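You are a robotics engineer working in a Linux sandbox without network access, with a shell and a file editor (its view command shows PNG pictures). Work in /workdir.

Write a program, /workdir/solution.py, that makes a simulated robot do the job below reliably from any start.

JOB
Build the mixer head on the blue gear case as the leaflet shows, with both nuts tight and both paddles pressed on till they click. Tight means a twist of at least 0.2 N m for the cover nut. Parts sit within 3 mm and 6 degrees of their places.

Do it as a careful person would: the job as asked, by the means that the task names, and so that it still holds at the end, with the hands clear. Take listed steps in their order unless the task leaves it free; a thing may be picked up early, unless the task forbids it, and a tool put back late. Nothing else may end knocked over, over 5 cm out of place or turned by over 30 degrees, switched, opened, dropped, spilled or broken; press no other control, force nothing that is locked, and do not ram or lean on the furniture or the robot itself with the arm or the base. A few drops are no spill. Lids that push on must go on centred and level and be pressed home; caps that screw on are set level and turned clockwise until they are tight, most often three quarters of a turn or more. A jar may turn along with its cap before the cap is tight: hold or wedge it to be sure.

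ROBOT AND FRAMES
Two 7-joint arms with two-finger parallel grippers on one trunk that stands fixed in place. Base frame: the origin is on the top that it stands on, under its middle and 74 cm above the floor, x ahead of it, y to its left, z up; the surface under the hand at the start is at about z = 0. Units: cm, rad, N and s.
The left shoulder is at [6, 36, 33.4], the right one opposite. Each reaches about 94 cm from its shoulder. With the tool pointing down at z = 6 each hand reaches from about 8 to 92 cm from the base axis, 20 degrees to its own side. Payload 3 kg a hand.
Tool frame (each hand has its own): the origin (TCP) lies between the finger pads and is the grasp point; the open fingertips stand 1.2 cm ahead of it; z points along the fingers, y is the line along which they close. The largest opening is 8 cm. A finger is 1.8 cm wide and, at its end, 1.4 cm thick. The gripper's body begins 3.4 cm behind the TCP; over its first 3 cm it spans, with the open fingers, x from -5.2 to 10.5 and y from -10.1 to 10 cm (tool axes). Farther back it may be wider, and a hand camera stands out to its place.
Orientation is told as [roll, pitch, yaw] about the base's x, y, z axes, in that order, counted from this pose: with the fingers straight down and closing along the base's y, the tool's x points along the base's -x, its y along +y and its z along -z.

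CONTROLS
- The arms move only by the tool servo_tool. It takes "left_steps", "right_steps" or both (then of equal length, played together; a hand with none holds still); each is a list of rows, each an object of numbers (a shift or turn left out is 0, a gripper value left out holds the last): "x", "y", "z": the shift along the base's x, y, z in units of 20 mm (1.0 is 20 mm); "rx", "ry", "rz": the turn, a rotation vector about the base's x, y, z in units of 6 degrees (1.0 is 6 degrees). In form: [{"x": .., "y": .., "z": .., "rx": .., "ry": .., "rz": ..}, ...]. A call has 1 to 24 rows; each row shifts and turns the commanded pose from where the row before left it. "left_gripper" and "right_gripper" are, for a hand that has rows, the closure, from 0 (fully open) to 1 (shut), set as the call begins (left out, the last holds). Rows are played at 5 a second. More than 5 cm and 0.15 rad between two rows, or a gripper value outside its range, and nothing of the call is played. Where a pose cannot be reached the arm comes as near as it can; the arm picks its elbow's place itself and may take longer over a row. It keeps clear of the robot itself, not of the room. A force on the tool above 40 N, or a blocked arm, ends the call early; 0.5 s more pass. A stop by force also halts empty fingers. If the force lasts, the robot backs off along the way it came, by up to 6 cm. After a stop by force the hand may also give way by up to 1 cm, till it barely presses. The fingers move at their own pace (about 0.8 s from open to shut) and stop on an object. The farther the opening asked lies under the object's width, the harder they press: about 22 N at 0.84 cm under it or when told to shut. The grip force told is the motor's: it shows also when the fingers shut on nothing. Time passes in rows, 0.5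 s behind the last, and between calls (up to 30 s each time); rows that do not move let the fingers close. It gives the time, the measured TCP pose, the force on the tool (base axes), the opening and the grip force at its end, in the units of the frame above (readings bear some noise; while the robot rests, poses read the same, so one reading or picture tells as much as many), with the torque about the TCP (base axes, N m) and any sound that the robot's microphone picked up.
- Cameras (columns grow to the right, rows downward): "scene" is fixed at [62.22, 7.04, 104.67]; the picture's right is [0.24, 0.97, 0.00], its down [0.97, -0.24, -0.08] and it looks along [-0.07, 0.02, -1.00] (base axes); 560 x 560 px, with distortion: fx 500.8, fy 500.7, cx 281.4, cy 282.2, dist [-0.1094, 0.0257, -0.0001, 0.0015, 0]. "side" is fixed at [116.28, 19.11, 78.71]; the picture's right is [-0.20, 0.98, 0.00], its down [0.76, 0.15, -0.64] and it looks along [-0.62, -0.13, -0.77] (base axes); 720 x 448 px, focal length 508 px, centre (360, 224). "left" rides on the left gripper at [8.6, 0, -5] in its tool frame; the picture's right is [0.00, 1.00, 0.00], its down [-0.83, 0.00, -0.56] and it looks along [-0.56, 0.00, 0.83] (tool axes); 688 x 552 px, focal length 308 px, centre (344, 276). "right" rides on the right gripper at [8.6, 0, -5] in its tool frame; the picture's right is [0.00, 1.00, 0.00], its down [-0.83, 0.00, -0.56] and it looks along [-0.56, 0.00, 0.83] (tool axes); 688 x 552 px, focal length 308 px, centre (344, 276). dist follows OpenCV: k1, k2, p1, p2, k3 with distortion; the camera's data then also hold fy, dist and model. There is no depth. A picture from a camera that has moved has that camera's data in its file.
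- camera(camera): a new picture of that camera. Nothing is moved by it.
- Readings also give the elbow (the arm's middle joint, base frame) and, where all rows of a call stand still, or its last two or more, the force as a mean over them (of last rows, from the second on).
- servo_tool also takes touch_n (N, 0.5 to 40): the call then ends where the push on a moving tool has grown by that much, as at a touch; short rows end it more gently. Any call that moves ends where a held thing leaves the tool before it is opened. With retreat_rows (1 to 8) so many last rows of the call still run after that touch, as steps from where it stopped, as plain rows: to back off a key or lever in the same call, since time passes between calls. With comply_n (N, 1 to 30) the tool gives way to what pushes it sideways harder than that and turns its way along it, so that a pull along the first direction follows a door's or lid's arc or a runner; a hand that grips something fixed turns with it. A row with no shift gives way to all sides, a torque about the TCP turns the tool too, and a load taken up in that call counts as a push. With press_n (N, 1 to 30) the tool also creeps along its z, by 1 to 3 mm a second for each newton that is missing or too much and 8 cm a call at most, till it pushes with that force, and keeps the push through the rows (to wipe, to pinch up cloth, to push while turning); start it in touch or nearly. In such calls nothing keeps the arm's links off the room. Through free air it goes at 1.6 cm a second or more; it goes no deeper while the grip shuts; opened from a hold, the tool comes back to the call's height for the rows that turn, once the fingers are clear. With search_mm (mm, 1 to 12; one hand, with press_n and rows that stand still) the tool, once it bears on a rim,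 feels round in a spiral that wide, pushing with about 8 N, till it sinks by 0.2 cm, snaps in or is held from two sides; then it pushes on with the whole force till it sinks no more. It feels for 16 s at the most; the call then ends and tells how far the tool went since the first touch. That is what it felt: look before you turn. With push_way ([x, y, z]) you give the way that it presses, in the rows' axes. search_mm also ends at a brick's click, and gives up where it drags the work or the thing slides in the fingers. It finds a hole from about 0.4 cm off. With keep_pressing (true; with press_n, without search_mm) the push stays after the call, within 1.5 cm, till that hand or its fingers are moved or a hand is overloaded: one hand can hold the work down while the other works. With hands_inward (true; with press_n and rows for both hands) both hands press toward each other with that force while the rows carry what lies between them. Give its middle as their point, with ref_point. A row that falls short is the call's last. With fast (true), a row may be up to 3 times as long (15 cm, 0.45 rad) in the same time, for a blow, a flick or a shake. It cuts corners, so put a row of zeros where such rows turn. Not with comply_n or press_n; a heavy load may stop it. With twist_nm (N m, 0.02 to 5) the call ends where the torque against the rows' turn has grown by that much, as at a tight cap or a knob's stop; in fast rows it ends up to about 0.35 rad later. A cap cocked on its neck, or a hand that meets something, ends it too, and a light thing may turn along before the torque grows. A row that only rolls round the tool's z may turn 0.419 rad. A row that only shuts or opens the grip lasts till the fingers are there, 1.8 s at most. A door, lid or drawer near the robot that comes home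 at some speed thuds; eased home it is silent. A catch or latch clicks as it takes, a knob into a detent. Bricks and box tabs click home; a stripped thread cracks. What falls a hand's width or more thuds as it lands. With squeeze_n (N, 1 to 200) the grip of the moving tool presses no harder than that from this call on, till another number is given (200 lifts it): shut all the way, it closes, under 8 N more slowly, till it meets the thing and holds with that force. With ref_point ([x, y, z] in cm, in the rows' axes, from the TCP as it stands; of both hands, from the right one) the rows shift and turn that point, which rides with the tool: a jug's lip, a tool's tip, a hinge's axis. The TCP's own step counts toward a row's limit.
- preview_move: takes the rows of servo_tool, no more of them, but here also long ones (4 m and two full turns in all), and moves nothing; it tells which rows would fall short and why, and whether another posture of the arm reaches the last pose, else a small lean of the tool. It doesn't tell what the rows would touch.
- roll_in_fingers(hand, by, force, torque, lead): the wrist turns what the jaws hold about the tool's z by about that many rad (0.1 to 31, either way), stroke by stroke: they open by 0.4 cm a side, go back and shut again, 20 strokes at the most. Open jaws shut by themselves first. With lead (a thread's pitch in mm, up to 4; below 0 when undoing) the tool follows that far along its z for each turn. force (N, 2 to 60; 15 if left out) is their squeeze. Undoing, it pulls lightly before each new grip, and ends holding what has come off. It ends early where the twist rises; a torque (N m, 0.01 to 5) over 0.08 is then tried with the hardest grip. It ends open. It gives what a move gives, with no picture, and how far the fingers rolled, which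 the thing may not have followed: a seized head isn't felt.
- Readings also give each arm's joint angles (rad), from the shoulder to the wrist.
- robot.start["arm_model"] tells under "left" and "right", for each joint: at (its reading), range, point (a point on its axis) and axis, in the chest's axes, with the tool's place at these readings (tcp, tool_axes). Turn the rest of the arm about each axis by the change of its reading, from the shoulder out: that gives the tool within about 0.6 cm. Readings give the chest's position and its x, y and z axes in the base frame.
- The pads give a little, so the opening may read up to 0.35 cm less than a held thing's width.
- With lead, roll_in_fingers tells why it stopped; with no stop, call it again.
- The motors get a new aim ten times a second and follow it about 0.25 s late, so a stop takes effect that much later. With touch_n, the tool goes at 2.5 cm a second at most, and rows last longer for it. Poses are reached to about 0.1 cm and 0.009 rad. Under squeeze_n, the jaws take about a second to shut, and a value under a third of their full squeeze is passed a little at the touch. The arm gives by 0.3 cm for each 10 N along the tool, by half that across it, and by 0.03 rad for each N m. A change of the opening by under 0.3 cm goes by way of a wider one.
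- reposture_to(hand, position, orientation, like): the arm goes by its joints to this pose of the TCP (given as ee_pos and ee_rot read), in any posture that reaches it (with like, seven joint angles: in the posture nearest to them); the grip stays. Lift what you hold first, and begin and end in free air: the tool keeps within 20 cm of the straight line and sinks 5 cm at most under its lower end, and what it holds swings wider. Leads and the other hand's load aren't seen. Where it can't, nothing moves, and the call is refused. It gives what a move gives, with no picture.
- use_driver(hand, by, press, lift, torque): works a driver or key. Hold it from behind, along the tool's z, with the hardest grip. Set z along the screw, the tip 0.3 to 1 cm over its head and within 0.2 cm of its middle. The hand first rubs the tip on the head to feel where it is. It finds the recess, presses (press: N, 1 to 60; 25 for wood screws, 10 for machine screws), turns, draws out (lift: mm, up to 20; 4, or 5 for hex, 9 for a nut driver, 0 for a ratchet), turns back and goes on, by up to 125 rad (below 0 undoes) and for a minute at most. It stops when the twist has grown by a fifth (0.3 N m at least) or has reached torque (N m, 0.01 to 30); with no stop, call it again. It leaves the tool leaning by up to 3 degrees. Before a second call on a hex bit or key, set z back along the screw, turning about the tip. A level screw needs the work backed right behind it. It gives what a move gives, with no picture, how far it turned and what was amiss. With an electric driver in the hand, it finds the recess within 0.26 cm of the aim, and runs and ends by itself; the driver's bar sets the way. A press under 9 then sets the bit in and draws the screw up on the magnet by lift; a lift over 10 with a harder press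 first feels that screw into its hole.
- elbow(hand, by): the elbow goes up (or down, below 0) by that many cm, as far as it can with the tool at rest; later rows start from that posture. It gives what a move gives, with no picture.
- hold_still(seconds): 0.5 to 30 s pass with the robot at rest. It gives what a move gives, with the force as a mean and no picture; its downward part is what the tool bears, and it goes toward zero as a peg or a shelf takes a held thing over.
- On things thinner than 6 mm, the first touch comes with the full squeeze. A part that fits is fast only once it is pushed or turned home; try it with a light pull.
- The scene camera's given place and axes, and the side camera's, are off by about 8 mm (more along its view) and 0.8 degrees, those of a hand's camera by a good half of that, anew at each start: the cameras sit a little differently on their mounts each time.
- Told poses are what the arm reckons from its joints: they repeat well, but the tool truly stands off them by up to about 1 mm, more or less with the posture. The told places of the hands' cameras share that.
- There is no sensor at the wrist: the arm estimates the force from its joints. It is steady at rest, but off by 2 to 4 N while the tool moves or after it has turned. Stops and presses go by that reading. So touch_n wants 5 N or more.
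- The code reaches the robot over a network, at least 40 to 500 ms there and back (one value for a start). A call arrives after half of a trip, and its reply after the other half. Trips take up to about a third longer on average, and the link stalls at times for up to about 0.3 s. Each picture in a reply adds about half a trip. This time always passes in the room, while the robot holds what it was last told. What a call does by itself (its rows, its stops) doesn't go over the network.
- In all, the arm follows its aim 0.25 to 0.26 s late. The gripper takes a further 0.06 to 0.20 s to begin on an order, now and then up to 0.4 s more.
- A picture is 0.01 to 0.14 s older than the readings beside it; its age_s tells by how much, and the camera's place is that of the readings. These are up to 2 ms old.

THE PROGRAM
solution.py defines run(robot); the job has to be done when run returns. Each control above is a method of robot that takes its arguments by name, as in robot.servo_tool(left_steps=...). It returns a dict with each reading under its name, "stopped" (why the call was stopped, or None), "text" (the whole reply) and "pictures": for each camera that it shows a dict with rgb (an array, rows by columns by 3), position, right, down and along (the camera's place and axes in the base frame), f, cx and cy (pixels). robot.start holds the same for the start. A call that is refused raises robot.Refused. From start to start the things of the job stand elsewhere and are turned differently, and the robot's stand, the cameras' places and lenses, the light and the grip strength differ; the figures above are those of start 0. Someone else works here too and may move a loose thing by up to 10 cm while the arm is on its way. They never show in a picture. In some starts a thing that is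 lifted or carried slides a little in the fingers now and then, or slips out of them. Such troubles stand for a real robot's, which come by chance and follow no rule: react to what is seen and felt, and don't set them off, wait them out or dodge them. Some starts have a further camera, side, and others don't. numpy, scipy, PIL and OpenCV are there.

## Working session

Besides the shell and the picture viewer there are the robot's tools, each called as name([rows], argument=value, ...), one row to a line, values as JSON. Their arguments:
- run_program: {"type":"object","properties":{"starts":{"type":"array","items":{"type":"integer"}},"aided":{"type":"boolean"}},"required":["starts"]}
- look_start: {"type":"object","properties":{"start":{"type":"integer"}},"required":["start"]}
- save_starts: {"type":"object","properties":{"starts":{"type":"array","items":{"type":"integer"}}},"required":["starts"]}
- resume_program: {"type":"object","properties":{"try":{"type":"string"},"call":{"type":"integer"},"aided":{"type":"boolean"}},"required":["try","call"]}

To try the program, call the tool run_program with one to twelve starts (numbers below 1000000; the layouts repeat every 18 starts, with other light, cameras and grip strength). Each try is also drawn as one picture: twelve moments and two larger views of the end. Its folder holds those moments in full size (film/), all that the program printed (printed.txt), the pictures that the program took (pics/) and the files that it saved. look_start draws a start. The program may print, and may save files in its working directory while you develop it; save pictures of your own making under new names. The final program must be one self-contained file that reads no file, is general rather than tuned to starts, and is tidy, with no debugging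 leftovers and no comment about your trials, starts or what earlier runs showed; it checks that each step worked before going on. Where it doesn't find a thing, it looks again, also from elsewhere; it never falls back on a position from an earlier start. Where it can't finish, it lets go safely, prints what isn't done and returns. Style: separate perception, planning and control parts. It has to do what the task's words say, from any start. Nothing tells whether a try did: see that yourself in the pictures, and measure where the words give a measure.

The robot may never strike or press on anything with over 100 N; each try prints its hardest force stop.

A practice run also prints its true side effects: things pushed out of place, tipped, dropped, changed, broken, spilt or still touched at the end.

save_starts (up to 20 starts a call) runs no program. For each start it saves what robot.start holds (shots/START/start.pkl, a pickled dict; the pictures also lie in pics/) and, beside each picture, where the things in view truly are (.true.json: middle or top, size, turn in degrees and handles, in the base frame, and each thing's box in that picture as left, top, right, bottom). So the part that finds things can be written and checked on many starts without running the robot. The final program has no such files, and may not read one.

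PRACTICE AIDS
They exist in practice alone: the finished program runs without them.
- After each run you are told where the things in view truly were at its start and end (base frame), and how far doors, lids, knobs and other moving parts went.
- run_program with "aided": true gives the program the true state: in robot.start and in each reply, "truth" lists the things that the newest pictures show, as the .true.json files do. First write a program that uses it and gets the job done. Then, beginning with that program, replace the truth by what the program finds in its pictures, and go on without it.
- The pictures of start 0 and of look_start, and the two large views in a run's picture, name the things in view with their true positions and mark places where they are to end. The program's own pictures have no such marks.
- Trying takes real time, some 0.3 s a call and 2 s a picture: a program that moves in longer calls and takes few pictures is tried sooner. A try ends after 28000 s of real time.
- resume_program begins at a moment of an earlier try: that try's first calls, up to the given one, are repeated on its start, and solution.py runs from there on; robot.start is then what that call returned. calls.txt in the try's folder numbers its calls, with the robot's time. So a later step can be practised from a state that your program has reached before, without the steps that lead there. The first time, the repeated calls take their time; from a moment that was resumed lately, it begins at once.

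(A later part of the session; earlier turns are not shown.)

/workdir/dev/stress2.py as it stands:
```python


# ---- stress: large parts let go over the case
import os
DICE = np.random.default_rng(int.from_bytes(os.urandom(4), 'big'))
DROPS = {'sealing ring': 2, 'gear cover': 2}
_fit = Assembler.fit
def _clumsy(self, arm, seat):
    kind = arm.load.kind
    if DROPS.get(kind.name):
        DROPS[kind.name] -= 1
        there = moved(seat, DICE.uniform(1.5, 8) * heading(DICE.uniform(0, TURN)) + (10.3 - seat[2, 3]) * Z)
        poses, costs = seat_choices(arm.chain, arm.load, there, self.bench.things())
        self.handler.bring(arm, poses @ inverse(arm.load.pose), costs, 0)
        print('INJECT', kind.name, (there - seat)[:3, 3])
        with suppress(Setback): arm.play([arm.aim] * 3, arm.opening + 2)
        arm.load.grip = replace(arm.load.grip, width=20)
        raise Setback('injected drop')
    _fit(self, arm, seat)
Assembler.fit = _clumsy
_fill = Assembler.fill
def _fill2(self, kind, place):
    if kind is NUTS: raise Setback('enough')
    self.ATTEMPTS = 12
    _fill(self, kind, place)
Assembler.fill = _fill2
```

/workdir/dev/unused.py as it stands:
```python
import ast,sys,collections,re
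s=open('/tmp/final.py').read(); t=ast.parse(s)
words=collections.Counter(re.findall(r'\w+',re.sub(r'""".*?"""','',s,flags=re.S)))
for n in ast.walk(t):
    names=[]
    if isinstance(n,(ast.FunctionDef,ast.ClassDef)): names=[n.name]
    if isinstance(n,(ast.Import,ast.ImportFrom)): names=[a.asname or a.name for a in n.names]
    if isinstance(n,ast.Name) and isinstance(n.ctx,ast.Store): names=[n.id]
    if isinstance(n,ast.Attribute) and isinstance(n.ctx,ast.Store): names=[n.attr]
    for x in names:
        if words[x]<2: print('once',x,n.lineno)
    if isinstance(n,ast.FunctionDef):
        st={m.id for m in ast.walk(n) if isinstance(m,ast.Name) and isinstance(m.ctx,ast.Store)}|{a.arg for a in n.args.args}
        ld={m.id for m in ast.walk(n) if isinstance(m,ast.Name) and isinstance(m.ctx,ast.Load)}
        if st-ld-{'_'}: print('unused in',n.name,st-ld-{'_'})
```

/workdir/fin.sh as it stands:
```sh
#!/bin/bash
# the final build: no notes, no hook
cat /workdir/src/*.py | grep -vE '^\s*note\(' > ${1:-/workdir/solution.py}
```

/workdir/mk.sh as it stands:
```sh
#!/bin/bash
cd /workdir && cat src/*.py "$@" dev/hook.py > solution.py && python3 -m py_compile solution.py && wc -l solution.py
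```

```bash
cd /workdir; grep -c FAIL /tmp/a.txt /tmp/b.txt; ./fin.sh /tmp/final.py; python3 dev/unused.py; awk 'length($0)>120' /tmp/final.py; ./mk.sh dev/stress2.py
```

```text
/tmp/a.txt:0
/tmp/b.txt:0
once run 2348
2447 solution.py
```

run_program(starts=[120,121,124,126,131,132,133,135], aided=true)

```text
start 120: the program ran to its end; ended at 987 s after 475 calls; force stops 0; side effects: none; picture: runs/037_start120/film.png
truly, at the start (base frame, cm): sun gear middle [34.8, 20.6, 1.8], turned 138.0 degrees; bronze bush middle [37.2, 6.4, 0.8], turned -80.0 degrees; planet gear middle [23.1, 11.2, 2.8], turned 1.0 degrees; shaft seal middle [89.7, -11.4, 0.5], turned -118.0 degrees; bronze bush middle [14.0, -0.3, 0.8], turned 164.0 degrees; planet gear middle [23.9, -14.8, 2.8], turned -81.0 degrees; shaft seal middle [57.9, -16.5, 0.5], turned 174.0 degrees; sealing ring middle [39.1, -10.9, 0.4], turned -135.0 degrees; gear cover middle [65.6, 4.8, 1.1], turned -53.0 degrees; cover nut middle [72.0, -14.7, 0.9], turned -34.0 degrees; mixing paddle middle [90.2, 9.8, 3.6], turned 43.0 degrees; cover nut middle [42.7, 12.4, 0.9], turned 53.0 degrees; mixing paddle middle [75.2, -7.8, 3.6], turned 25.0 degrees; leaflet middle [63.3, 29.6, 13.3], turned -10.0 degrees
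truly, at the end (base frame, cm): sun gear middle [51.0, 2.0, 5.1], turned 180.0 degrees; bronze bush middle [54.2, 2.0, 3.8], turned -92.0 degrees; planet gear middle [54.2, 2.1, 6.1], turned 56.0 degrees; shaft seal middle [89.7, -11.4, 0.5], turned -118.0 degrees; bronze bush middle [47.8, 2.0, 3.8], turned 153.0 degrees; planet gear middle [47.8, 2.1, 6.1], turned -56.0 degrees; shaft seal middle [57.9, -16.5, 0.5], turned 174.0 degrees; sealing ring middle [51.0, 2.1, 4.6], turned 51.0 degrees; gear cover middle [51.0, 2.1, 6.1], turned -1.0 degrees; cover nut middle [72.0, -14.7, 0.9], turned -34.0 degrees; mixing paddle middle [90.2, 9.8, 3.6], turned 43.0 degrees; cover nut middle [42.5, 11.6, 0.9], turned 54.0 degrees; mixing paddle middle [75.2, -7.8, 3.6], turned 25.0 degrees
Setback: the bronze bush has slid in the fingers.
INJECT sealing ring [ 4.2  -3.58  6.1 ]
Setback: injected drop.
INJECT sealing ring [-0.74  4.27  6.1 ]
Setback: injected drop.
INJECT gear cover [-0.89  5.07  5.3 ]
Setback: injected drop.
Setback: the right arm didn't get through (stopped in row 8 (right hand): the held thing left the tool; the commanded pose is now the measured one).
INJECT gear cover [-2.15 -4.65  5.3 ]
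Setback: injected drop.
Gave up: enough. Not fitted: cover nut, cover nut, shaft seal, shaft seal, mixing paddle, mixing paddle.
calls 475 clock 987.3 real 1815 in calls 879 cpu 405 MB 505

start 121: the program ran to its end; ended at 1011 s after 527 calls; force stops 0; side effects: none; picture: runs/037_start121/film.png
truly, at the start (base frame, cm): sun gear middle [16.9, 0.4, 1.8], turned -138.0 degrees; bronze bush middle [41.9, -11.6, 0.8], turned -8.0 degrees; planet gear middle [46.6, -18.3, 2.8], turned 9.0 degrees; shaft seal middle [42.0, 16.4, 0.5], turned 46.0 degrees; bronze bush middle [27.2, 9.2, 0.8], turned 39.0 degrees; planet gear middle [23.6, 2.1, 2.8], turned 29.0 degrees; shaft seal middle [71.7, -24.0, 0.5], turned -119.0 degrees; sealing ring middle [9.5, 13.2, 0.4], turned -80.0 degrees; gear cover middle [60.5, 6.0, 1.1], turned 132.0 degrees; cover nut middle [57.3, -22.0, 0.9], turned -92.0 degrees; mixing paddle middle [53.9, -11.7, 3.6], turned 169.0 degrees; cover nut middle [47.5, 16.7, 0.9], turned 59.0 degrees; mixing paddle middle [82.7, 8.2, 3.6], turned -20.0 degrees; leaflet middle [45.3, 30.9, 13.3], turned -3.0 degrees; paddle holder middle [76.0, 0.0, 1.2], turned 0.0 degrees
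truly, at the end (base frame, cm): sun gear middle [41.0, 2.0, 5.1], turned -91.0 degrees; bronze bush middle [44.2, 2.0, 3.8], turned 37.0 degrees; planet gear middle [44.2, 2.0, 6.1], turned -79.0 degrees; shaft seal middle [41.7, 16.7, 0.5], turned 47.0 degrees; bronze bush middle [37.8, 2.0, 3.8], turned -178.0 degrees; planet gear middle [37.8, 2.0, 6.1], turned 11.0 degrees; shaft seal middle [71.7, -24.0, 0.5], turned -119.0 degrees; sealing ring middle [41.0, 1.9, 4.6], turned -38.0 degrees; gear cover middle [41.0, 1.9, 6.1], turned -180.0 degrees; cover nut middle [57.3, -22.0, 0.9], turned -92.0 degrees; mixing paddle middle [53.9, -11.7, 3.6], turned 169.0 degrees; cover nut middle [48.0, 17.5, 0.9], turned 61.0 degrees; mixing paddle middle [82.7, 8.2, 3.6], turned -20.0 degrees
Setback: the bronze bush has slid in the fingers.
Setback: the right arm didn't get through (stopped in row 12 (right hand): the held thing left the tool; the commanded pose is now the measured one).
INJECT sealing ring [ 0.96 -2.65  6.1 ]
Setback: injected drop.
INJECT gear cover [1.22 2.19 5.3 ]
Setback: injected drop.
Setback: no gear cover was found that a hand can take.
INJECT gear cover [-1.86  0.87  5.3 ]
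Setback: injected drop.
Setback: the gear cover has slid in the fingers.
Gave up: enough. Not fitted: cover nut, cover nut, shaft seal, shaft seal, mixing paddle, mixing paddle.
calls 527 clock 1011.2 real 2291 in calls 996 cpu 735 MB 584

start 124: the program ran to its end; ended at 766 s after 420 calls; force stops 0; side effects: none; picture: runs/037_start124/film.png
truly, at the start (base frame, cm): sun gear middle [55.9, -12.9, 1.8], turned 20.0 degrees; bronze bush middle [50.7, 13.6, 0.8], turned -169.0 degrees; planet gear middle [41.9, -2.5, 2.8], turned 73.0 degrees; shaft seal middle [82.8, -16.9, 0.5], turned -10.0 degrees; bronze bush middle [46.9, -14.4, 0.8], turned -176.0 degrees; planet gear middle [23.9, -14.8, 2.8], turned 75.0 degrees; shaft seal middle [84.9, -22.6, 0.5], turned -133.0 degrees; sealing ring middle [20.0, -2.8, 0.4], turned 1.0 degrees; gear cover middle [71.4, -13.1, 1.1], turned -96.0 degrees; cover nut middle [63.4, 15.0, 0.9], turned -92.0 degrees; mixing paddle middle [84.9, 8.5, 3.6], turned -155.0 degrees; cover nut middle [68.8, -1.8, 0.9], turned 161.0 degrees; mixing paddle middle [72.9, 16.2, 3.6], turned -27.0 degrees; leaflet middle [52.5, 31.2, 13.3], turned 2.0 degrees
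truly, at the end (base frame, cm): sun gear middle [56.0, 2.0, 5.1], turned 1.0 degrees; bronze bush middle [52.8, 2.0, 3.8], turned -135.0 degrees; planet gear middle [59.2, 2.0, 6.1], turned 57.0 degrees; shaft seal middle [82.8, -16.9, 0.5], turned -10.0 degrees; bronze bush middle [59.2, 2.0, 3.8], turned -177.0 degrees; planet gear middle [52.8, 2.0, 6.1], turned 123.0 degrees; shaft seal middle [84.9, -22.6, 0.5], turned -133.0 degrees; sealing ring middle [56.0, 2.1, 4.6], turned -162.0 degrees; gear cover middle [56.1, 2.0, 6.1], turned 180.0 degrees; cover nut middle [63.4, 15.0, 0.9], turned -92.0 degrees; mixing paddle middle [84.9, 8.5, 3.6], turned -155.0 degrees; cover nut middle [69.5, -1.7, 0.9], turned 163.0 degrees; mixing paddle middle [72.9, 16.2, 3.6], turned -27.0 degrees
INJECT sealing ring [-4.65  1.33  6.1 ]
Setback: injected drop.
INJECT sealing ring [ 5.27 -0.57  6.1 ]
Setback: injected drop.
INJECT gear cover [-3.85  5.09  5.3 ]
Setback: injected drop.
INJECT gear cover [ 5.23 -4.94  5.3 ]
Setback: injected drop.
Gave up: enough. Not fitted: cover nut, cover nut, shaft seal, shaft seal, mixing paddle, mixing paddle.
calls 420 clock 766.1 real 1112 in calls 671 cpu 158 MB 421

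start 126: the program ran to its end; ended at 660 s after 385 calls; force stops 0; side effects: none; picture: runs/037_start126/film.png
truly, at the start (base frame, cm): sun gear middle [56.6, 16.8, 1.8], turned 18.0 degrees; bronze bush middle [63.0, 18.4, 0.8], turned -138.0 degrees; planet gear middle [77.1, 25.8, 2.8], turned -145.0 degrees; shaft seal middle [36.0, 8.5, 0.5], turned -81.0 degrees; bronze bush middle [67.7, 17.6, 0.8], turned 46.0 degrees; planet gear middle [81.1, 17.3, 2.8], turned 110.0 degrees; shaft seal middle [54.0, -17.9, 0.5], turned -88.0 degrees; sealing ring middle [80.6, 3.0, 0.4], turned -19.0 degrees; gear cover middle [39.8, -3.3, 1.1], turned 180.0 degrees; cover nut middle [54.1, 7.6, 0.9], turned -131.0 degrees; mixing paddle middle [24.5, 13.8, 3.6], turned -143.0 degrees; cover nut middle [31.4, -17.6, 0.9], turned 167.0 degrees; mixing paddle middle [25.6, -2.3, 3.6], turned -2.0 degrees; leaflet middle [63.6, -31.6, 13.3], turned 180.0 degrees
truly, at the end (base frame, cm): sun gear middle [59.0, -2.0, 5.1], turned 0.0 degrees; bronze bush middle [62.2, -2.0, 3.8], turned -127.0 degrees; planet gear middle [55.7, -2.0, 6.1], turned -100.0 degrees; shaft seal middle [36.0, 8.5, 0.5], turned -81.0 degrees; bronze bush middle [55.8, -2.0, 3.8], turned 12.0 degrees; planet gear middle [62.2, -2.0, 6.1], turned 124.0 degrees; shaft seal middle [54.0, -17.9, 0.5], turned -88.0 degrees; sealing ring middle [58.9, -2.0, 4.6], turned -43.0 degrees; gear cover middle [59.0, -2.1, 6.1], turned -180.0 degrees; cover nut middle [54.1, 7.6, 0.9], turned -131.0 degrees; mixing paddle middle [24.5, 13.8, 3.6], turned -143.0 degrees; cover nut middle [31.4, -17.6, 0.9], turned 167.0 degrees; mixing paddle middle [25.6, -2.3, 3.6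], turned -2.0 degrees
INJECT sealing ring [0.03 4.37 6.1 ]
Setback: injected drop.
INJECT sealing ring [ 1.21 -7.38  6.1 ]
Setback: injected drop.
INJECT gear cover [-5.9  2.8  5.3]
Setback: injected drop.
INJECT gear cover [1.62 2.06 5.3 ]
Setback: injected drop.
Gave up: enough. Not fitted: cover nut, cover nut, shaft seal, shaft seal, mixing paddle, mixing paddle.
calls 385 clock 659.6 real 981 in calls 585 cpu 131 MB 410

start 131: the program ran to its end; ended at 886 s after 416 calls; force stops 0; side effects: none; picture: runs/037_start131/film.png
truly, at the start (base frame, cm): sun gear middle [31.9, -11.2, 1.8], turned -18.0 degrees; bronze bush middle [40.8, -12.4, 0.8], turned 46.0 degrees; planet gear middle [7.6, -4.9, 2.8], turned 111.0 degrees; shaft seal middle [75.4, -11.9, 0.5], turned -140.0 degrees; bronze bush middle [21.8, -15.6, 0.8], turned -157.0 degrees; planet gear middle [25.3, -9.9, 2.8], turned 70.0 degrees; shaft seal middle [46.9, -17.2, 0.5], turned -39.0 degrees; sealing ring middle [15.6, 13.8, 0.4], turned -156.0 degrees; gear cover middle [62.9, 2.9, 1.1], turned 48.0 degrees; cover nut middle [38.6, -17.4, 0.9], turned 91.0 degrees; mixing paddle middle [86.0, 5.1, 3.6], turned -84.0 degrees; cover nut middle [65.1, -16.0, 0.9], turned 92.0 degrees; mixing paddle middle [57.1, -11.0, 3.6], turned -132.0 degrees; leaflet middle [48.9, 31.1, 13.3], turned -5.0 degrees; paddle holder middle [81.0, 0.0, 1.2], turned 0.0 degrees
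truly, at the end (base frame, cm): sun gear middle [46.0, 2.0, 5.1], turned -90.0 degrees; bronze bush middle [49.2, 2.0, 3.8], turned 12.0 degrees; planet gear middle [42.8, 2.0, 6.1], turned 169.0 degrees; shaft seal middle [75.4, -11.9, 0.5], turned -140.0 degrees; bronze bush middle [42.8, 2.0, 3.8], turned -180.0 degrees; planet gear middle [49.2, 2.0, 6.1], turned -77.0 degrees; shaft seal middle [46.9, -17.2, 0.5], turned -39.0 degrees; sealing ring middle [45.9, 2.0, 4.6], turned -71.0 degrees; gear cover middle [46.0, 1.9, 6.1], turned 0.0 degrees; cover nut middle [38.6, -17.4, 0.9], turned 91.0 degrees; mixing paddle middle [86.0, 5.1, 3.6], turned -84.0 degrees; cover nut middle [65.1, -16.0, 0.9], turned 92.0 degrees; mixing paddle middle [57.1, -11.0, 3.6], turned -132.0 degrees
Setback: the planet gear has slid in the fingers.
INJECT sealing ring [2.61 4.06 6.1 ]
Setback: injected drop.
INJECT sealing ring [ 0.93 -1.29  6.1 ]
Setback: injected drop.
INJECT gear cover [-5.91  0.59  5.3 ]
Setback: injected drop.
INJECT gear cover [ 6.89 -0.23  5.3 ]
Setback: injected drop.
Gave up: enough. Not fitted: cover nut, cover nut, shaft seal, shaft seal, mixing paddle, mixing paddle.
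calls 416 clock 885.5 real 1637 in calls 810 cpu 333 MB 439

start 132: the program ran to its end; ended at 737 s after 404 calls; force stops 0; side effects: none; picture: runs/037_start132/film.png
truly, at the start (base frame, cm): sun gear middle [53.7, -14.8, 1.8], turned 116.0 degrees; bronze bush middle [62.4, 12.0, 0.8], turned 175.0 degrees; planet gear middle [81.6, 18.2, 2.8], turned -125.0 degrees; shaft seal middle [38.1, -16.3, 0.5], turned 9.0 degrees; bronze bush middle [57.2, 14.0, 0.8], turned 69.0 degrees; planet gear middle [72.5, 6.3, 2.8], turned 60.0 degrees; shaft seal middle [62.1, 3.8, 0.5], turned 89.0 degrees; sealing ring middle [83.5, -0.7, 0.4], turned 3.0 degrees; gear cover middle [26.0, -12.8, 1.1], turned 178.0 degrees; cover nut middle [30.3, 19.1, 0.9], turned -67.0 degrees; mixing paddle middle [7.8, -17.4, 3.6], turned 92.0 degrees; cover nut middle [36.8, 4.1, 0.9], turned 33.0 degrees; mixing paddle middle [28.1, 6.0, 3.6], turned 106.0 degrees; leaflet middle [51.0, -32.6, 13.3], turned 179.0 degrees
truly, at the end (base frame, cm): sun gear middle [49.0, -2.0, 5.1], turned 90.0 degrees; bronze bush middle [52.2, -2.0, 3.8], turned -140.0 degrees; planet gear middle [52.2, -2.0, 6.1], turned 168.0 degrees; shaft seal middle [38.1, -16.3, 0.5], turned 9.0 degrees; bronze bush middle [45.8, -2.0, 3.8], turned 0.0 degrees; planet gear middle [45.8, -2.0, 6.1], turned 124.0 degrees; shaft seal middle [62.1, 3.8, 0.5], turned 89.0 degrees; sealing ring middle [49.0, -2.0, 4.6], turned -179.0 degrees; gear cover middle [49.0, -2.0, 6.1], turned 180.0 degrees; cover nut middle [30.3, 19.1, 0.9], turned -67.0 degrees; mixing paddle middle [7.8, -17.4, 3.6], turned 92.0 degrees; cover nut middle [35.4, 4.2, 0.9], turned 32.0 degrees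; mixing paddle middle [28.1, 6.0, 3.6], turned 106.0 degrees
Setback: the planet gear isn't where it was.
INJECT sealing ring [-2.25  4.06  6.1 ]
Setback: injected drop.
INJECT sealing ring [1.32 3.52 6.1 ]
Setback: injected drop.
Setback: the sealing ring has slipped out of the fingers.
INJECT gear cover [-3.92  1.94  5.3 ]
Setback: injected drop.
INJECT gear cover [-0.61 -1.42  5.3 ]
Setback: injected drop.
Gave up: enough. Not fitted: cover nut, cover nut, shaft seal, shaft seal, mixing paddle, mixing paddle.
calls 404 clock 737.4 real 1079 in calls 673 cpu 146 MB 520

start 133: the program ran to its end; ended at 830 s after 435 calls; force stops 0; side effects: none; picture: runs/037_start133/film.png
truly, at the start (base frame, cm): sun gear middle [48.4, -14.4, 1.8], turned -168.0 degrees; bronze bush middle [34.4, 8.7, 0.8], turned 21.0 degrees; planet gear middle [44.0, -25.4, 2.8], turned -43.0 degrees; shaft seal middle [68.1, -22.0, 0.5], turned 55.0 degrees; bronze bush middle [42.1, 14.9, 0.8], turned 66.0 degrees; planet gear middle [32.1, -4.9, 2.8], turned 11.0 degrees; shaft seal middle [60.7, -15.7, 0.5], turned 8.0 degrees; sealing ring middle [17.6, 11.0, 0.4], turned -48.0 degrees; gear cover middle [68.4, 11.1, 1.1], turned 128.0 degrees; cover nut middle [52.8, -8.8, 0.9], turned -168.0 degrees; mixing paddle middle [55.0, -15.9, 3.6], turned -116.0 degrees; cover nut middle [68.0, -1.8, 0.9], turned -32.0 degrees; mixing paddle middle [77.9, -15.5, 3.6], turned -29.0 degrees; leaflet middle [54.9, 33.4, 13.3], turned 0.0 degrees; paddle holder middle [86.0, 0.0, 1.2], turned 0.0 degrees
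truly, at the end (base frame, cm): sun gear middle [51.0, 2.0, 5.1], turned -90.0 degrees; bronze bush middle [54.2, 2.0, 3.8], turned -8.0 degrees; planet gear middle [47.8, 2.0, 6.1], turned -56.0 degrees; shaft seal middle [68.1, -22.0, 0.5], turned 55.0 degrees; bronze bush middle [47.8, 2.0, 3.8], turned -13.0 degrees; planet gear middle [54.2, 2.0, 6.1], turned -34.0 degrees; shaft seal middle [60.7, -15.7, 0.5], turned 8.0 degrees; sealing ring middle [51.1, 2.0, 4.6], turned 73.0 degrees; gear cover middle [51.1, 2.0, 6.1], turned 180.0 degrees; cover nut middle [52.9, -8.9, 0.9], turned -169.0 degrees; mixing paddle middle [55.0, -15.9, 3.6], turned -116.0 degrees; cover nut middle [68.0, -1.8, 0.9], turned -32.0 degrees; mixing paddle middle [77.9, -15.5, 3.6], turned -29.0 degrees
Setback: the bronze bush isn't where it was.
INJECT sealing ring [0.68 1.89 6.1 ]
Setback: injected drop.
INJECT sealing ring [-2.65 -5.89  6.1 ]
Setback: injected drop.
INJECT gear cover [ 6.98 -1.98  5.3 ]
Setback: injected drop.
INJECT gear cover [-3.32 -2.87  5.3 ]
Setback: injected drop.
Gave up: enough. Not fitted: cover nut, cover nut, shaft seal, shaft seal, mixing paddle, mixing paddle.
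calls 435 clock 829.8 real 1745 in calls 761 cpu 433 MB 411

start 135: the program ran to its end; ended at 812 s after 437 calls; force stops 0; side effects: none; picture: runs/037_start135/film.png
truly, at the start (base frame, cm): sun gear middle [40.5, 15.8, 1.8], turned 47.0 degrees; bronze bush middle [35.1, -6.4, 0.8], turned 144.0 degrees; planet gear middle [36.0, -0.6, 2.8], turned -93.0 degrees; shaft seal middle [50.6, 13.5, 0.5], turned -145.0 degrees; bronze bush middle [20.7, -11.9, 0.8], turned 86.0 degrees; planet gear middle [35.5, -13.3, 2.8], turned 72.0 degrees; shaft seal middle [57.3, -10.4, 0.5], turned 118.0 degrees; sealing ring middle [16.7, 11.5, 0.4], turned 90.0 degrees; gear cover middle [68.5, 4.3, 1.1], turned -178.0 degrees; cover nut middle [76.7, -14.4, 0.9], turned 102.0 degrees; mixing paddle middle [86.4, 22.1, 3.6], turned 29.0 degrees; cover nut middle [48.4, -11.5, 0.9], turned -105.0 degrees; mixing paddle middle [65.1, -6.7, 3.6], turned -179.0 degrees; leaflet middle [47.7, 32.3, 13.3], turned -2.0 degrees; paddle holder middle [84.3, 13.0, 1.2], turned -35.0 degrees
truly, at the end (base frame, cm): sun gear middle [51.0, 2.0, 5.1], turned 90.0 degrees; planet gear middle [54.2, 2.0, 6.1], turned -125.0 degrees; shaft seal middle [50.6, 13.5, 0.5], turned -145.0 degrees; planet gear middle [47.8, 2.0, 6.1], turned 56.0 degrees; shaft seal middle [57.3, -10.4, 0.5], turned 118.0 degrees; sealing ring middle [51.0, 2.1, 4.6], turned -29.0 degrees; gear cover middle [51.1, 2.1, 6.1], turned 180.0 degrees; cover nut middle [76.7, -14.4, 0.9], turned 102.0 degrees; mixing paddle middle [86.4, 22.1, 3.6], turned 29.0 degrees; cover nut middle [52.2, -11.4, 0.9], turned -96.0 degrees; mixing paddle middle [65.1, -6.7, 3.6],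 turned -179.0 degrees; leaflet middle [47.7, 32.3, 13.3], turned -2.0 degrees
INJECT sealing ring [ 0.14 -3.83  6.1 ]
Setback: injected drop.
INJECT sealing ring [ 4.   -1.52  6.1 ]
Setback: injected drop.
INJECT gear cover [-2.18 -7.32  5.3 ]
Setback: injected drop.
Setback: no gear cover was found that a hand can take.
INJECT gear cover [-1.62 -1.25  5.3 ]
Setback: injected drop.
Setback: no gear cover was found that a hand can take.
Setback: the right arm didn't get through (stopped in row 16 (right hand): the held thing left the tool; the commanded pose is now the measured one).
Gave up: enough. Not fitted: cover nut, cover nut, shaft seal, shaft seal, mixing paddle, mixing paddle.
calls 437 clock 811.6 real 1568 in calls 730 cpu 350 MB 472
```

```bash
cd /workdir; ./fin.sh; python3 -m py_compile solution.py; wc -l solution.py; grep -n "note(\|truth\|open(" solution.py; md5sum solution.py
```

```text
2361 solution.py
7b7ec95ee5eb684bb246f680f0fa7f5c  solution.py
```

run_program(starts=[208,209,210,211,212,213,214,215])

```text
start 208: the program ran to its end; ended at 945 s after 553 calls; force stops 0; side effects: none; picture: runs/038_start208/film.png
truly, at the start (base frame, cm): sun gear middle [45.3, -17.2, 1.8], turned 150.0 degrees; bronze bush middle [62.3, -11.7, 0.8], turned -73.0 degrees; planet gear middle [11.6, -11.9, 2.8], turned 176.0 degrees; shaft seal middle [74.8, -4.6, 0.5], turned 29.0 degrees; bronze bush middle [41.4, -8.3, 0.8], turned -148.0 degrees; planet gear middle [28.6, -1.9, 2.8], turned -115.0 degrees; shaft seal middle [73.6, -13.5, 0.5], turned 7.0 degrees; sealing ring middle [20.7, 12.5, 0.4], turned -113.0 degrees; gear cover middle [65.9, 8.2, 1.1], turned -135.0 degrees; cover nut middle [83.7, 15.7,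 0.9], turned 28.0 degrees; mixing paddle middle [83.9, -12.4, 3.6], turned 137.0 degrees; cover nut middle [78.6, 12.0, 0.9], turned -41.0 degrees; mixing paddle middle [47.8, -10.4, 0.9], turned 169.0 degrees; leaflet middle [56.0, 30.7, 13.3], turned 0.0 degrees
truly, at the end (base frame, cm): sun gear middle [51.0, 2.0, 5.1], turned 180.0 degrees; bronze bush middle [54.2, 2.0, 3.8], turned -119.0 degrees; planet gear middle [47.8, 1.9, 6.1], turned -146.0 degrees; shaft seal middle [54.3, 2.0, 6.3], turned 18.0 degrees; bronze bush middle [47.8, 2.0, 3.8], turned 145.0 degrees; planet gear middle [54.3, 2.0, 6.1], turned -146.0 degrees; shaft seal middle [47.8, 2.0, 6.3], turned 8.0 degrees; sealing ring middle [51.0, 2.0, 4.6], turned -170.0 degrees; gear cover middle [51.1, 1.9, 6.1], turned 180.0 degrees; cover nut middle [51.0, -2.4, 6.7], turned 28.0 degrees; mixing paddle middle [47.8, 1.9, 10.8], turned -168.0 degrees; cover nut middle [51.0, 6.4, 6.7], turned -76.0 degrees; mixing paddle middle [54.3, 2.0, 10.8], turned -170.0 degrees
Setback: the bronze bush isn't where it was.
The mixer head is built.

start 209: the program ran to its end; ended at 991 s after 558 calls; force stops 0; side effects: none; picture: runs/038_start209/film.png
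truly, at the start (base frame, cm): sun gear middle [24.1, -12.1, 1.8], turned 80.0 degrees; bronze bush middle [39.6, -8.9, 0.8], turned -61.0 degrees; planet gear middle [9.2, -3.2, 2.8], turned -73.0 degrees; shaft seal middle [38.1, 4.3, 0.5], turned -55.0 degrees; bronze bush middle [7.5, -9.1, 0.8], turned 150.0 degrees; planet gear middle [33.4, -14.6, 2.8], turned -150.0 degrees; shaft seal middle [55.6, -16.5, 0.5], turned -98.0 degrees; sealing ring middle [24.3, 12.4, 0.4], turned -80.0 degrees; gear cover middle [69.5, 10.2, 1.1], turned -150.0 degrees; cover nut middle [55.8, 18.2, 0.9], turned -2.0 degrees; mixing paddle middle [67.8, -13.1, 3.6], turned 41.0 degrees; cover nut middle [82.6, -11.6, 0.9], turned -67.0 degrees; mixing paddle middle [82.3, 11.4, 3.6], turned -120.0 degrees; leaflet middle [59.9, 33.3, 13.3], turned -1.0 degrees
truly, at the end (base frame, cm): sun gear middle [51.0, 2.0, 5.1], turned 90.0 degrees; bronze bush middle [54.2, 2.0, 3.8], turned -60.0 degrees; planet gear middle [47.8, 2.0, 6.1], turned -56.0 degrees; shaft seal middle [47.8, 2.0, 6.3], turned -21.0 degrees; bronze bush middle [47.8, 2.0, 3.8], turned -66.0 degrees; planet gear middle [54.2, 1.9, 6.1], turned 170.0 degrees; shaft seal middle [54.2, 1.9, 6.3], turned -153.0 degrees; sealing ring middle [51.0, 1.9, 4.6], turned -58.0 degrees; gear cover middle [51.0, 1.9, 6.1], turned 179.0 degrees; cover nut middle [51.0, 6.4, 6.7], turned 104.0 degrees; mixing paddle middle [54.2, 1.9, 10.8], turned 10.0 degrees; cover nut middle [51.0, -2.4, 6.7], turned -142.0 degrees; mixing paddle middle [47.8, 2.0, 10.8], turned -169.0 degrees
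Setback: the planet gear isn't where it was.
The mixer head is built.

start 210: the program ran to its end; ended at 987 s after 555 calls; force stops 0; side effects: none; picture: runs/038_start210/film.png
truly, at the start (base frame, cm): sun gear middle [34.8, 20.6, 1.8], turned 138.0 degrees; bronze bush middle [37.2, 6.4, 0.8], turned -80.0 degrees; planet gear middle [23.1, 11.2, 2.8], turned 1.0 degrees; shaft seal middle [89.7, -11.4, 0.5], turned -118.0 degrees; bronze bush middle [14.0, -0.3, 0.8], turned 164.0 degrees; planet gear middle [23.9, -14.8, 2.8], turned -81.0 degrees; shaft seal middle [57.9, -16.5, 0.5], turned 174.0 degrees; sealing ring middle [39.1, -10.9, 0.4], turned -135.0 degrees; gear cover middle [65.6, 4.8, 1.1], turned -53.0 degrees; cover nut middle [72.0, -14.7, 0.9], turned -34.0 degrees; mixing paddle middle [90.2, 9.8, 3.6], turned 43.0 degrees; cover nut middle [42.7, 12.4, 0.9], turned 53.0 degrees; mixing paddle middle [75.2, -7.8, 3.6], turned 25.0 degrees; leaflet middle [63.3, 29.6, 13.3], turned -10.0 degrees
truly, at the end (base frame, cm): sun gear middle [51.0, 2.0, 5.1], turned -180.0 degrees; bronze bush middle [54.2, 2.0, 3.8], turned -91.0 degrees; planet gear middle [54.2, 1.9, 6.1], turned 34.0 degrees; shaft seal middle [47.8, 2.0, 6.3], turned -174.0 degrees; bronze bush middle [47.8, 2.0, 3.8], turned 158.0 degrees; planet gear middle [47.8, 2.0, 6.1], turned -81.0 degrees; shaft seal middle [54.2, 1.9, 6.3], turned 106.0 degrees; sealing ring middle [51.0, 2.0, 4.6], turned -158.0 degrees; gear cover middle [51.1, 1.9, 6.1], turned 0.0 degrees; cover nut middle [51.0, -2.4, 6.7], turned -117.0 degrees; mixing paddle middle [47.8, 2.0, 10.8], turned 11.0 degrees; cover nut middle [51.0, 6.4, 6.7], turned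 156.0 degrees; mixing paddle middle [54.2, 1.9, 10.8], turned 11.0 degrees
The mixer head is built.

start 211: the program ran to its end; ended at 1011 s after 525 calls; force stops 0; side effects: none; picture: runs/038_start211/film.png
truly, at the start (base frame, cm): sun gear middle [16.9, 0.4, 1.8], turned -138.0 degrees; bronze bush middle [41.9, -11.6, 0.8], turned -8.0 degrees; planet gear middle [46.6, -18.3, 2.8], turned 9.0 degrees; shaft seal middle [42.0, 16.4, 0.5], turned 46.0 degrees; bronze bush middle [27.2, 9.2, 0.8], turned 39.0 degrees; planet gear middle [23.6, 2.1, 2.8], turned 29.0 degrees; shaft seal middle [71.7, -24.0, 0.5], turned -119.0 degrees; sealing ring middle [9.5, 13.2, 0.4], turned -80.0 degrees; gear cover middle [60.5, 6.0, 1.1], turned 132.0 degrees; cover nut middle [57.3, -22.0, 0.9], turned -92.0 degrees; mixing paddle middle [53.9, -11.7, 3.6], turned 169.0 degrees; cover nut middle [47.5, 16.7, 0.9], turned 59.0 degrees; mixing paddle middle [82.7, 8.2, 3.6], turned -20.0 degrees; leaflet middle [45.3, 30.9, 13.3], turned -3.0 degrees; paddle holder middle [76.0, 0.0, 1.2], turned 0.0 degrees
truly, at the end (base frame, cm): sun gear middle [41.0, 2.0, 5.1], turned -89.0 degrees; bronze bush middle [44.2, 2.0, 3.8], turned 37.0 degrees; planet gear middle [44.2, 2.0, 6.1], turned -79.0 degrees; shaft seal middle [37.8, 1.9, 6.3], turned 100.0 degrees; bronze bush middle [37.8, 2.0, 3.8], turned 106.0 degrees; planet gear middle [37.8, 1.9, 6.1], turned 10.0 degrees; shaft seal middle [44.2, 2.0, 6.3], turned 172.0 degrees; sealing ring middle [41.0, 1.9, 4.6], turned -147.0 degrees; gear cover middle [41.0, 1.9, 6.1], turned -180.0 degrees; cover nut middle [41.0, 6.4, 6.7], turned 65.0 degrees; mixing paddle middle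 [44.2, 2.0, 10.8], turned -168.0 degrees; cover nut middle [41.0, -2.4, 6.7], turned 163.0 degrees; mixing paddle middle [37.8, 1.9, 10.8], turned 13.0 degrees
Setback: the right arm didn't get through (stopped in row 17 (right hand): the held thing left the tool; the commanded pose is now the measured one).
The mixer head is built.

start 212: the program ran to its end; ended at 1176 s after 545 calls; force stops 0; side effects: none; picture: runs/038_start212/film.png
truly, at the start (base frame, cm): sun gear middle [32.4, 19.5, 1.8], turned 82.0 degrees; bronze bush middle [31.3, -8.5, 0.8], turned 29.0 degrees; planet gear middle [23.4, -0.3, 2.8], turned 130.0 degrees; shaft seal middle [50.9, -8.1, 0.5], turned -18.0 degrees; bronze bush middle [3.8, -8.9, 0.8], turned -177.0 degrees; planet gear middle [20.9, -6.1, 2.8], turned 90.0 degrees; shaft seal middle [43.4, -16.8, 0.5], turned 96.0 degrees; sealing ring middle [18.7, 12.6, 0.4], turned 112.0 degrees; gear cover middle [58.7, 8.3, 1.1], turned 34.0 degrees; cover nut middle [49.1, -17.5, 0.9], turned 146.0 degrees; mixing paddle middle [68.3, -14.1, 0.9], turned 178.0 degrees; cover nut middle [70.7, 15.6, 0.9], turned 12.0 degrees; mixing paddle middle [83.3, -3.7, 3.6], turned -164.0 degrees; leaflet middle [42.1, 33.3, 13.3], turned 1.0 degrees; paddle holder middle [75.1, -0.8, 1.2], turned 5.0 degrees
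truly, at the end (base frame, cm): sun gear middle [41.0, 2.0, 5.1], turned 90.0 degrees; bronze bush middle [44.2, 2.0, 3.8], turned 20.0 degrees; planet gear middle [44.3, 2.0, 6.1], turned 80.0 degrees; shaft seal middle [37.8, 2.0, 6.3], turned 6.0 degrees; bronze bush middle [37.8, 2.0, 3.8], turned -155.0 degrees; planet gear middle [37.8, 1.9, 6.1], turned 34.0 degrees; shaft seal middle [44.3, 2.0, 6.3], turned 39.0 degrees; sealing ring middle [41.0, 1.9, 4.6], turned 43.0 degrees; gear cover middle [41.1, 1.9, 6.1], turned 0.0 degrees; cover nut middle [41.0, 6.4, 6.7], turned 167.0 degrees; mixing paddle middle [44.3, 2.0, 10.8], turned -168.0 degrees; cover nut middle [41.0, -2.4, 6.7], turned 126.0 degrees; mixing paddle middle [37.8, 1.9, 10.8], turned -168.0 degrees; leaflet middle [42.1, 33.3, 13.3], turned 1.0 degrees
The mixer head is built.

start 213: the program ran to its end; ended at 1043 s after 590 calls; force stops 0; side effects: none; picture: runs/038_start213/film.png
truly, at the start (base frame, cm): sun gear middle [11.1, -20.7, 1.8], turned 62.0 degrees; bronze bush middle [9.9, -12.3, 0.8], turned -109.0 degrees; planet gear middle [27.7, 9.5, 2.8], turned 48.0 degrees; shaft seal middle [50.3, -18.7, 0.5], turned 137.0 degrees; bronze bush middle [31.3, -15.1, 0.8], turned -45.0 degrees; planet gear middle [8.2, -4.5, 2.8], turned -67.0 degrees; shaft seal middle [40.8, -18.1, 0.5], turned 60.0 degrees; sealing ring middle [6.7, 21.3, 0.4], turned 19.0 degrees; gear cover middle [60.3, 7.4, 1.1], turned -140.0 degrees; cover nut middle [42.4, 18.2, 0.9], turned 122.0 degrees; mixing paddle middle [63.7, -10.0, 3.6], turned -119.0 degrees; cover nut middle [82.1, -6.4, 0.9], turned 12.0 degrees; mixing paddle middle [73.8, 12.9,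 3.6], turned -75.0 degrees; leaflet middle [39.0, 32.3, 13.3], turned 3.0 degrees; paddle holder middle [76.0, 0.0, 1.2], turned 0.0 degrees
truly, at the end (base frame, cm): sun gear middle [41.0, 2.0, 5.1], turned 90.0 degrees; bronze bush middle [37.8, 2.0, 3.8], turned -29.0 degrees; planet gear middle [44.2, 2.0, 6.1], turned 57.0 degrees; shaft seal middle [44.3, 2.0, 6.3], turned 171.0 degrees; bronze bush middle [44.2, 2.0, 3.8], turned -78.0 degrees; planet gear middle [37.9, 2.0, 6.1], turned -33.0 degrees; shaft seal middle [37.9, 2.0, 6.3], turned 4.0 degrees; sealing ring middle [41.0, 2.0, 4.6], turned 36.0 degrees; gear cover middle [41.1, 2.0, 6.1], turned 180.0 degrees; cover nut middle [41.0, 6.4, 6.7], turned -124.0 degrees; mixing paddle middle [37.9, 2.0, 10.8], turned -169.0 degrees; cover nut middle [41.0, -2.4, 6.7], turned 26.0 degrees; mixing paddle middle [44.2, 2.0, 10.8], turned 11.0 degrees
The mixer head is built.

start 214: the program ran to its end; ended at 1032 s after 548 calls; force stops 0; side effects: none; picture: runs/038_start214/film.png
truly, at the start (base frame, cm): sun gear middle [55.9, -12.9, 1.8], turned 20.0 degrees; bronze bush middle [50.7, 13.6, 0.8], turned -169.0 degrees; planet gear middle [41.9, -2.5, 2.8], turned 73.0 degrees; shaft seal middle [82.8, -16.9, 0.5], turned -10.0 degrees; bronze bush middle [46.9, -14.4, 0.8], turned -176.0 degrees; planet gear middle [23.9, -14.8, 2.8], turned 75.0 degrees; shaft seal middle [84.9, -22.6, 0.5], turned -133.0 degrees; sealing ring middle [20.0, -2.8, 0.4], turned 1.0 degrees; gear cover middle [71.4, -13.1, 1.1], turned -96.0 degrees; cover nut middle [63.4, 15.0, 0.9], turned -92.0 degrees; mixing paddle middle [84.9, 8.5, 3.6], turned -155.0 degrees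; cover nut middle [68.8, -1.8, 0.9], turned 161.0 degrees; mixing paddle middle [72.9, 16.2, 3.6], turned -27.0 degrees; leaflet middle [52.5, 31.2, 13.3], turned 2.0 degrees
truly, at the end (base frame, cm): sun gear middle [56.0, 2.0, 5.1], turned 0.0 degrees; bronze bush middle [52.8, 2.0, 3.8], turned -122.0 degrees; planet gear middle [59.3, 2.0, 6.1], turned 102.0 degrees; shaft seal middle [59.3, 2.0, 6.3], turned -77.0 degrees; bronze bush middle [59.2, 2.0, 3.8], turned -176.0 degrees; planet gear middle [52.9, 2.0, 6.1], turned 146.0 degrees; shaft seal middle [52.8, 2.0, 6.3], turned -134.0 degrees; sealing ring middle [56.0, 2.0, 4.6], turned -67.0 degrees; gear cover middle [56.1, 1.9, 6.1], turned 180.0 degrees; cover nut middle [56.0, -2.4, 6.7], turned 27.0 degrees; mixing paddle middle [52.9, 2.0, 10.8], turned -168.0 degrees; cover nut middle [56.0, 6.4, 6.7], turned 177.0 degrees; mixing paddle middle [59.3, 2.0, 10.8], turned 12.0 degrees
Setback: the bronze bush isn't where it was.
The mixer head is built.

start 215: the program ran to its end; ended at 989 s after 568 calls; force stops 0; side effects: none; picture: runs/038_start215/film.png
truly, at the start (base frame, cm): sun gear middle [88.2, 5.8, 1.8], turned 159.0 degrees; bronze bush middle [78.8, 9.6, 0.8], turned -35.0 degrees; planet gear middle [74.8, 1.4, 2.8], turned 11.0 degrees; shaft seal middle [31.4, 10.0, 0.5], turned 89.0 degrees; bronze bush middle [76.5, 17.4, 0.8], turned -38.0 degrees; planet gear middle [66.8, -16.1, 2.8], turned -66.0 degrees; shaft seal middle [14.7, 6.5, 0.5], turned 103.0 degrees; sealing ring middle [87.2, -8.4, 0.4], turned 170.0 degrees; gear cover middle [40.7, -8.3, 1.1], turned -111.0 degrees; cover nut middle [47.9, 7.6, 0.9], turned -166.0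 degrees; mixing paddle middle [23.7, 13.1, 3.6], turned 162.0 degrees; cover nut middle [54.1, 12.7, 0.9], turned -83.0 degrees; mixing paddle middle [39.3, 8.0, 3.6], turned 165.0 degrees; leaflet middle [54.3, -31.4, 13.3], turned 177.0 degrees
truly, at the end (base frame, cm): sun gear middle [59.0, -2.1, 5.1], turned 180.0 degrees; bronze bush middle [55.8, -2.1, 3.8], turned -74.0 degrees; planet gear middle [62.2, -2.1, 6.1], turned 33.0 degrees; shaft seal middle [62.2, -2.1, 6.3], turned 67.0 degrees; bronze bush middle [62.2, -2.1, 3.8], turned -23.0 degrees; planet gear middle [55.8, -2.1, 6.1], turned 11.0 degrees; shaft seal middle [55.8, -2.1, 6.3], turned 126.0 degrees; sealing ring middle [59.0, -2.1, 4.6], turned -177.0 degrees; gear cover middle [59.1, -2.1, 6.1], turned 180.0 degrees; cover nut middle [59.0, 2.4, 6.7], turned 61.0 degrees; mixing paddle middle [55.8, -2.1, 10.8], turned -169.0 degrees; cover nut middle [59.0, -6.4, 6.7], turned 54.0 degrees; mixing paddle middle [62.2, -2.1, 10.8], turned -169.0 degrees
Setback: the bronze bush isn't where it was.
The mixer head is built.
```

View /workdir/runs/038_start211/film.png

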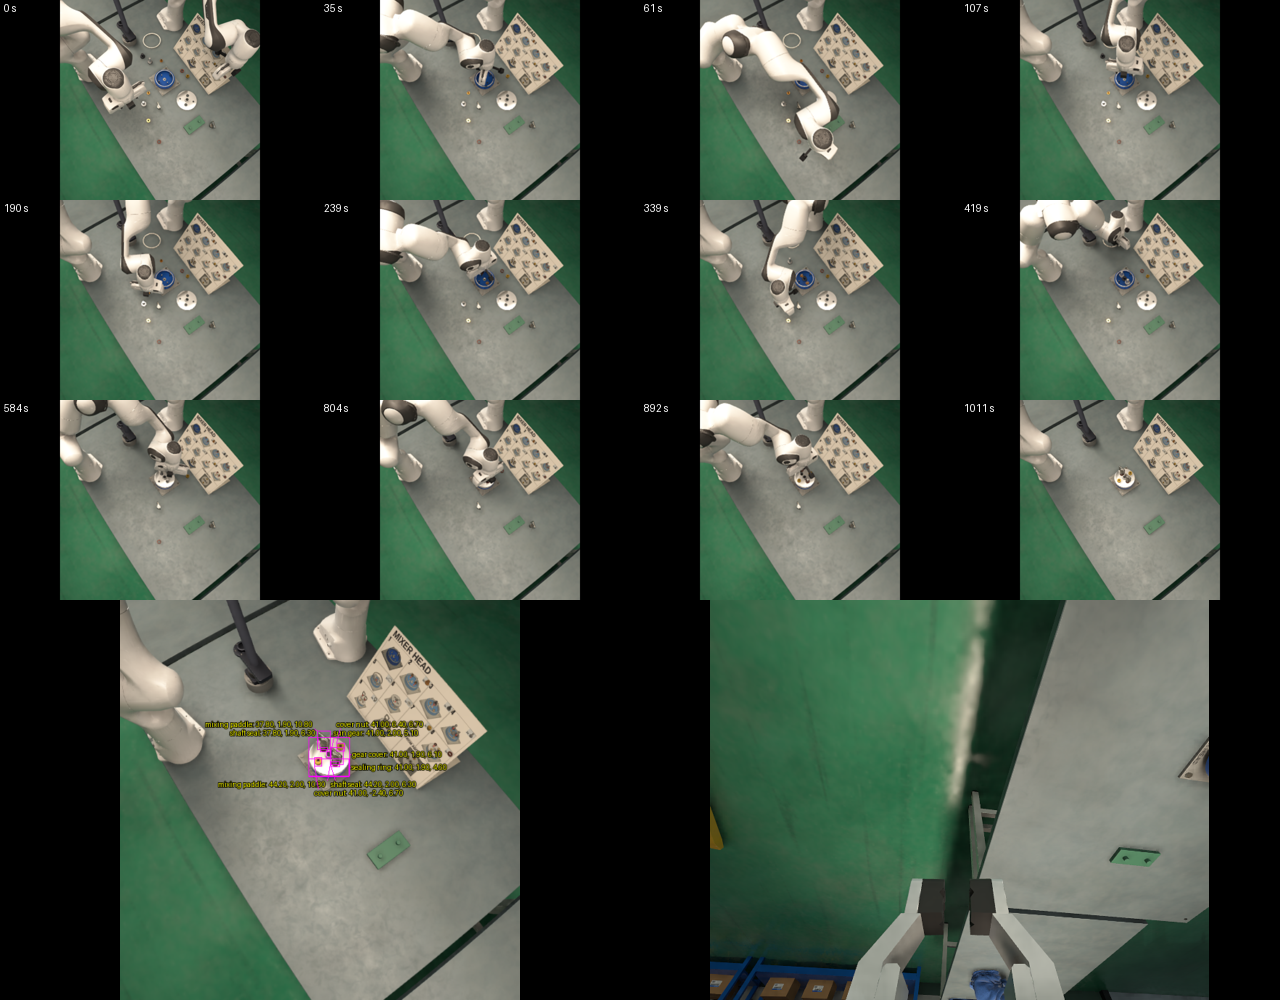

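```bash
cd /workdir; ls runs/038_start211; sed -n 1,5p runs/038_start211/calls.txt | cut -c1-300; grep -n -i "twist\|click\|snap\|thud\|crack" runs/038_start211/calls.txt | cut -c1-260 | head -20; df -h /workdir | tail -1
```

```text
calls.txt
film
film.png
pics
printed.txt
solution.py
1 0.1 s camera
2 0.5 s camera
3 5.0 s servo_tool
4 8.9 s servo_tool
5 9.1 s camera
/dev/vda        252G   13G   69G  16% /
```

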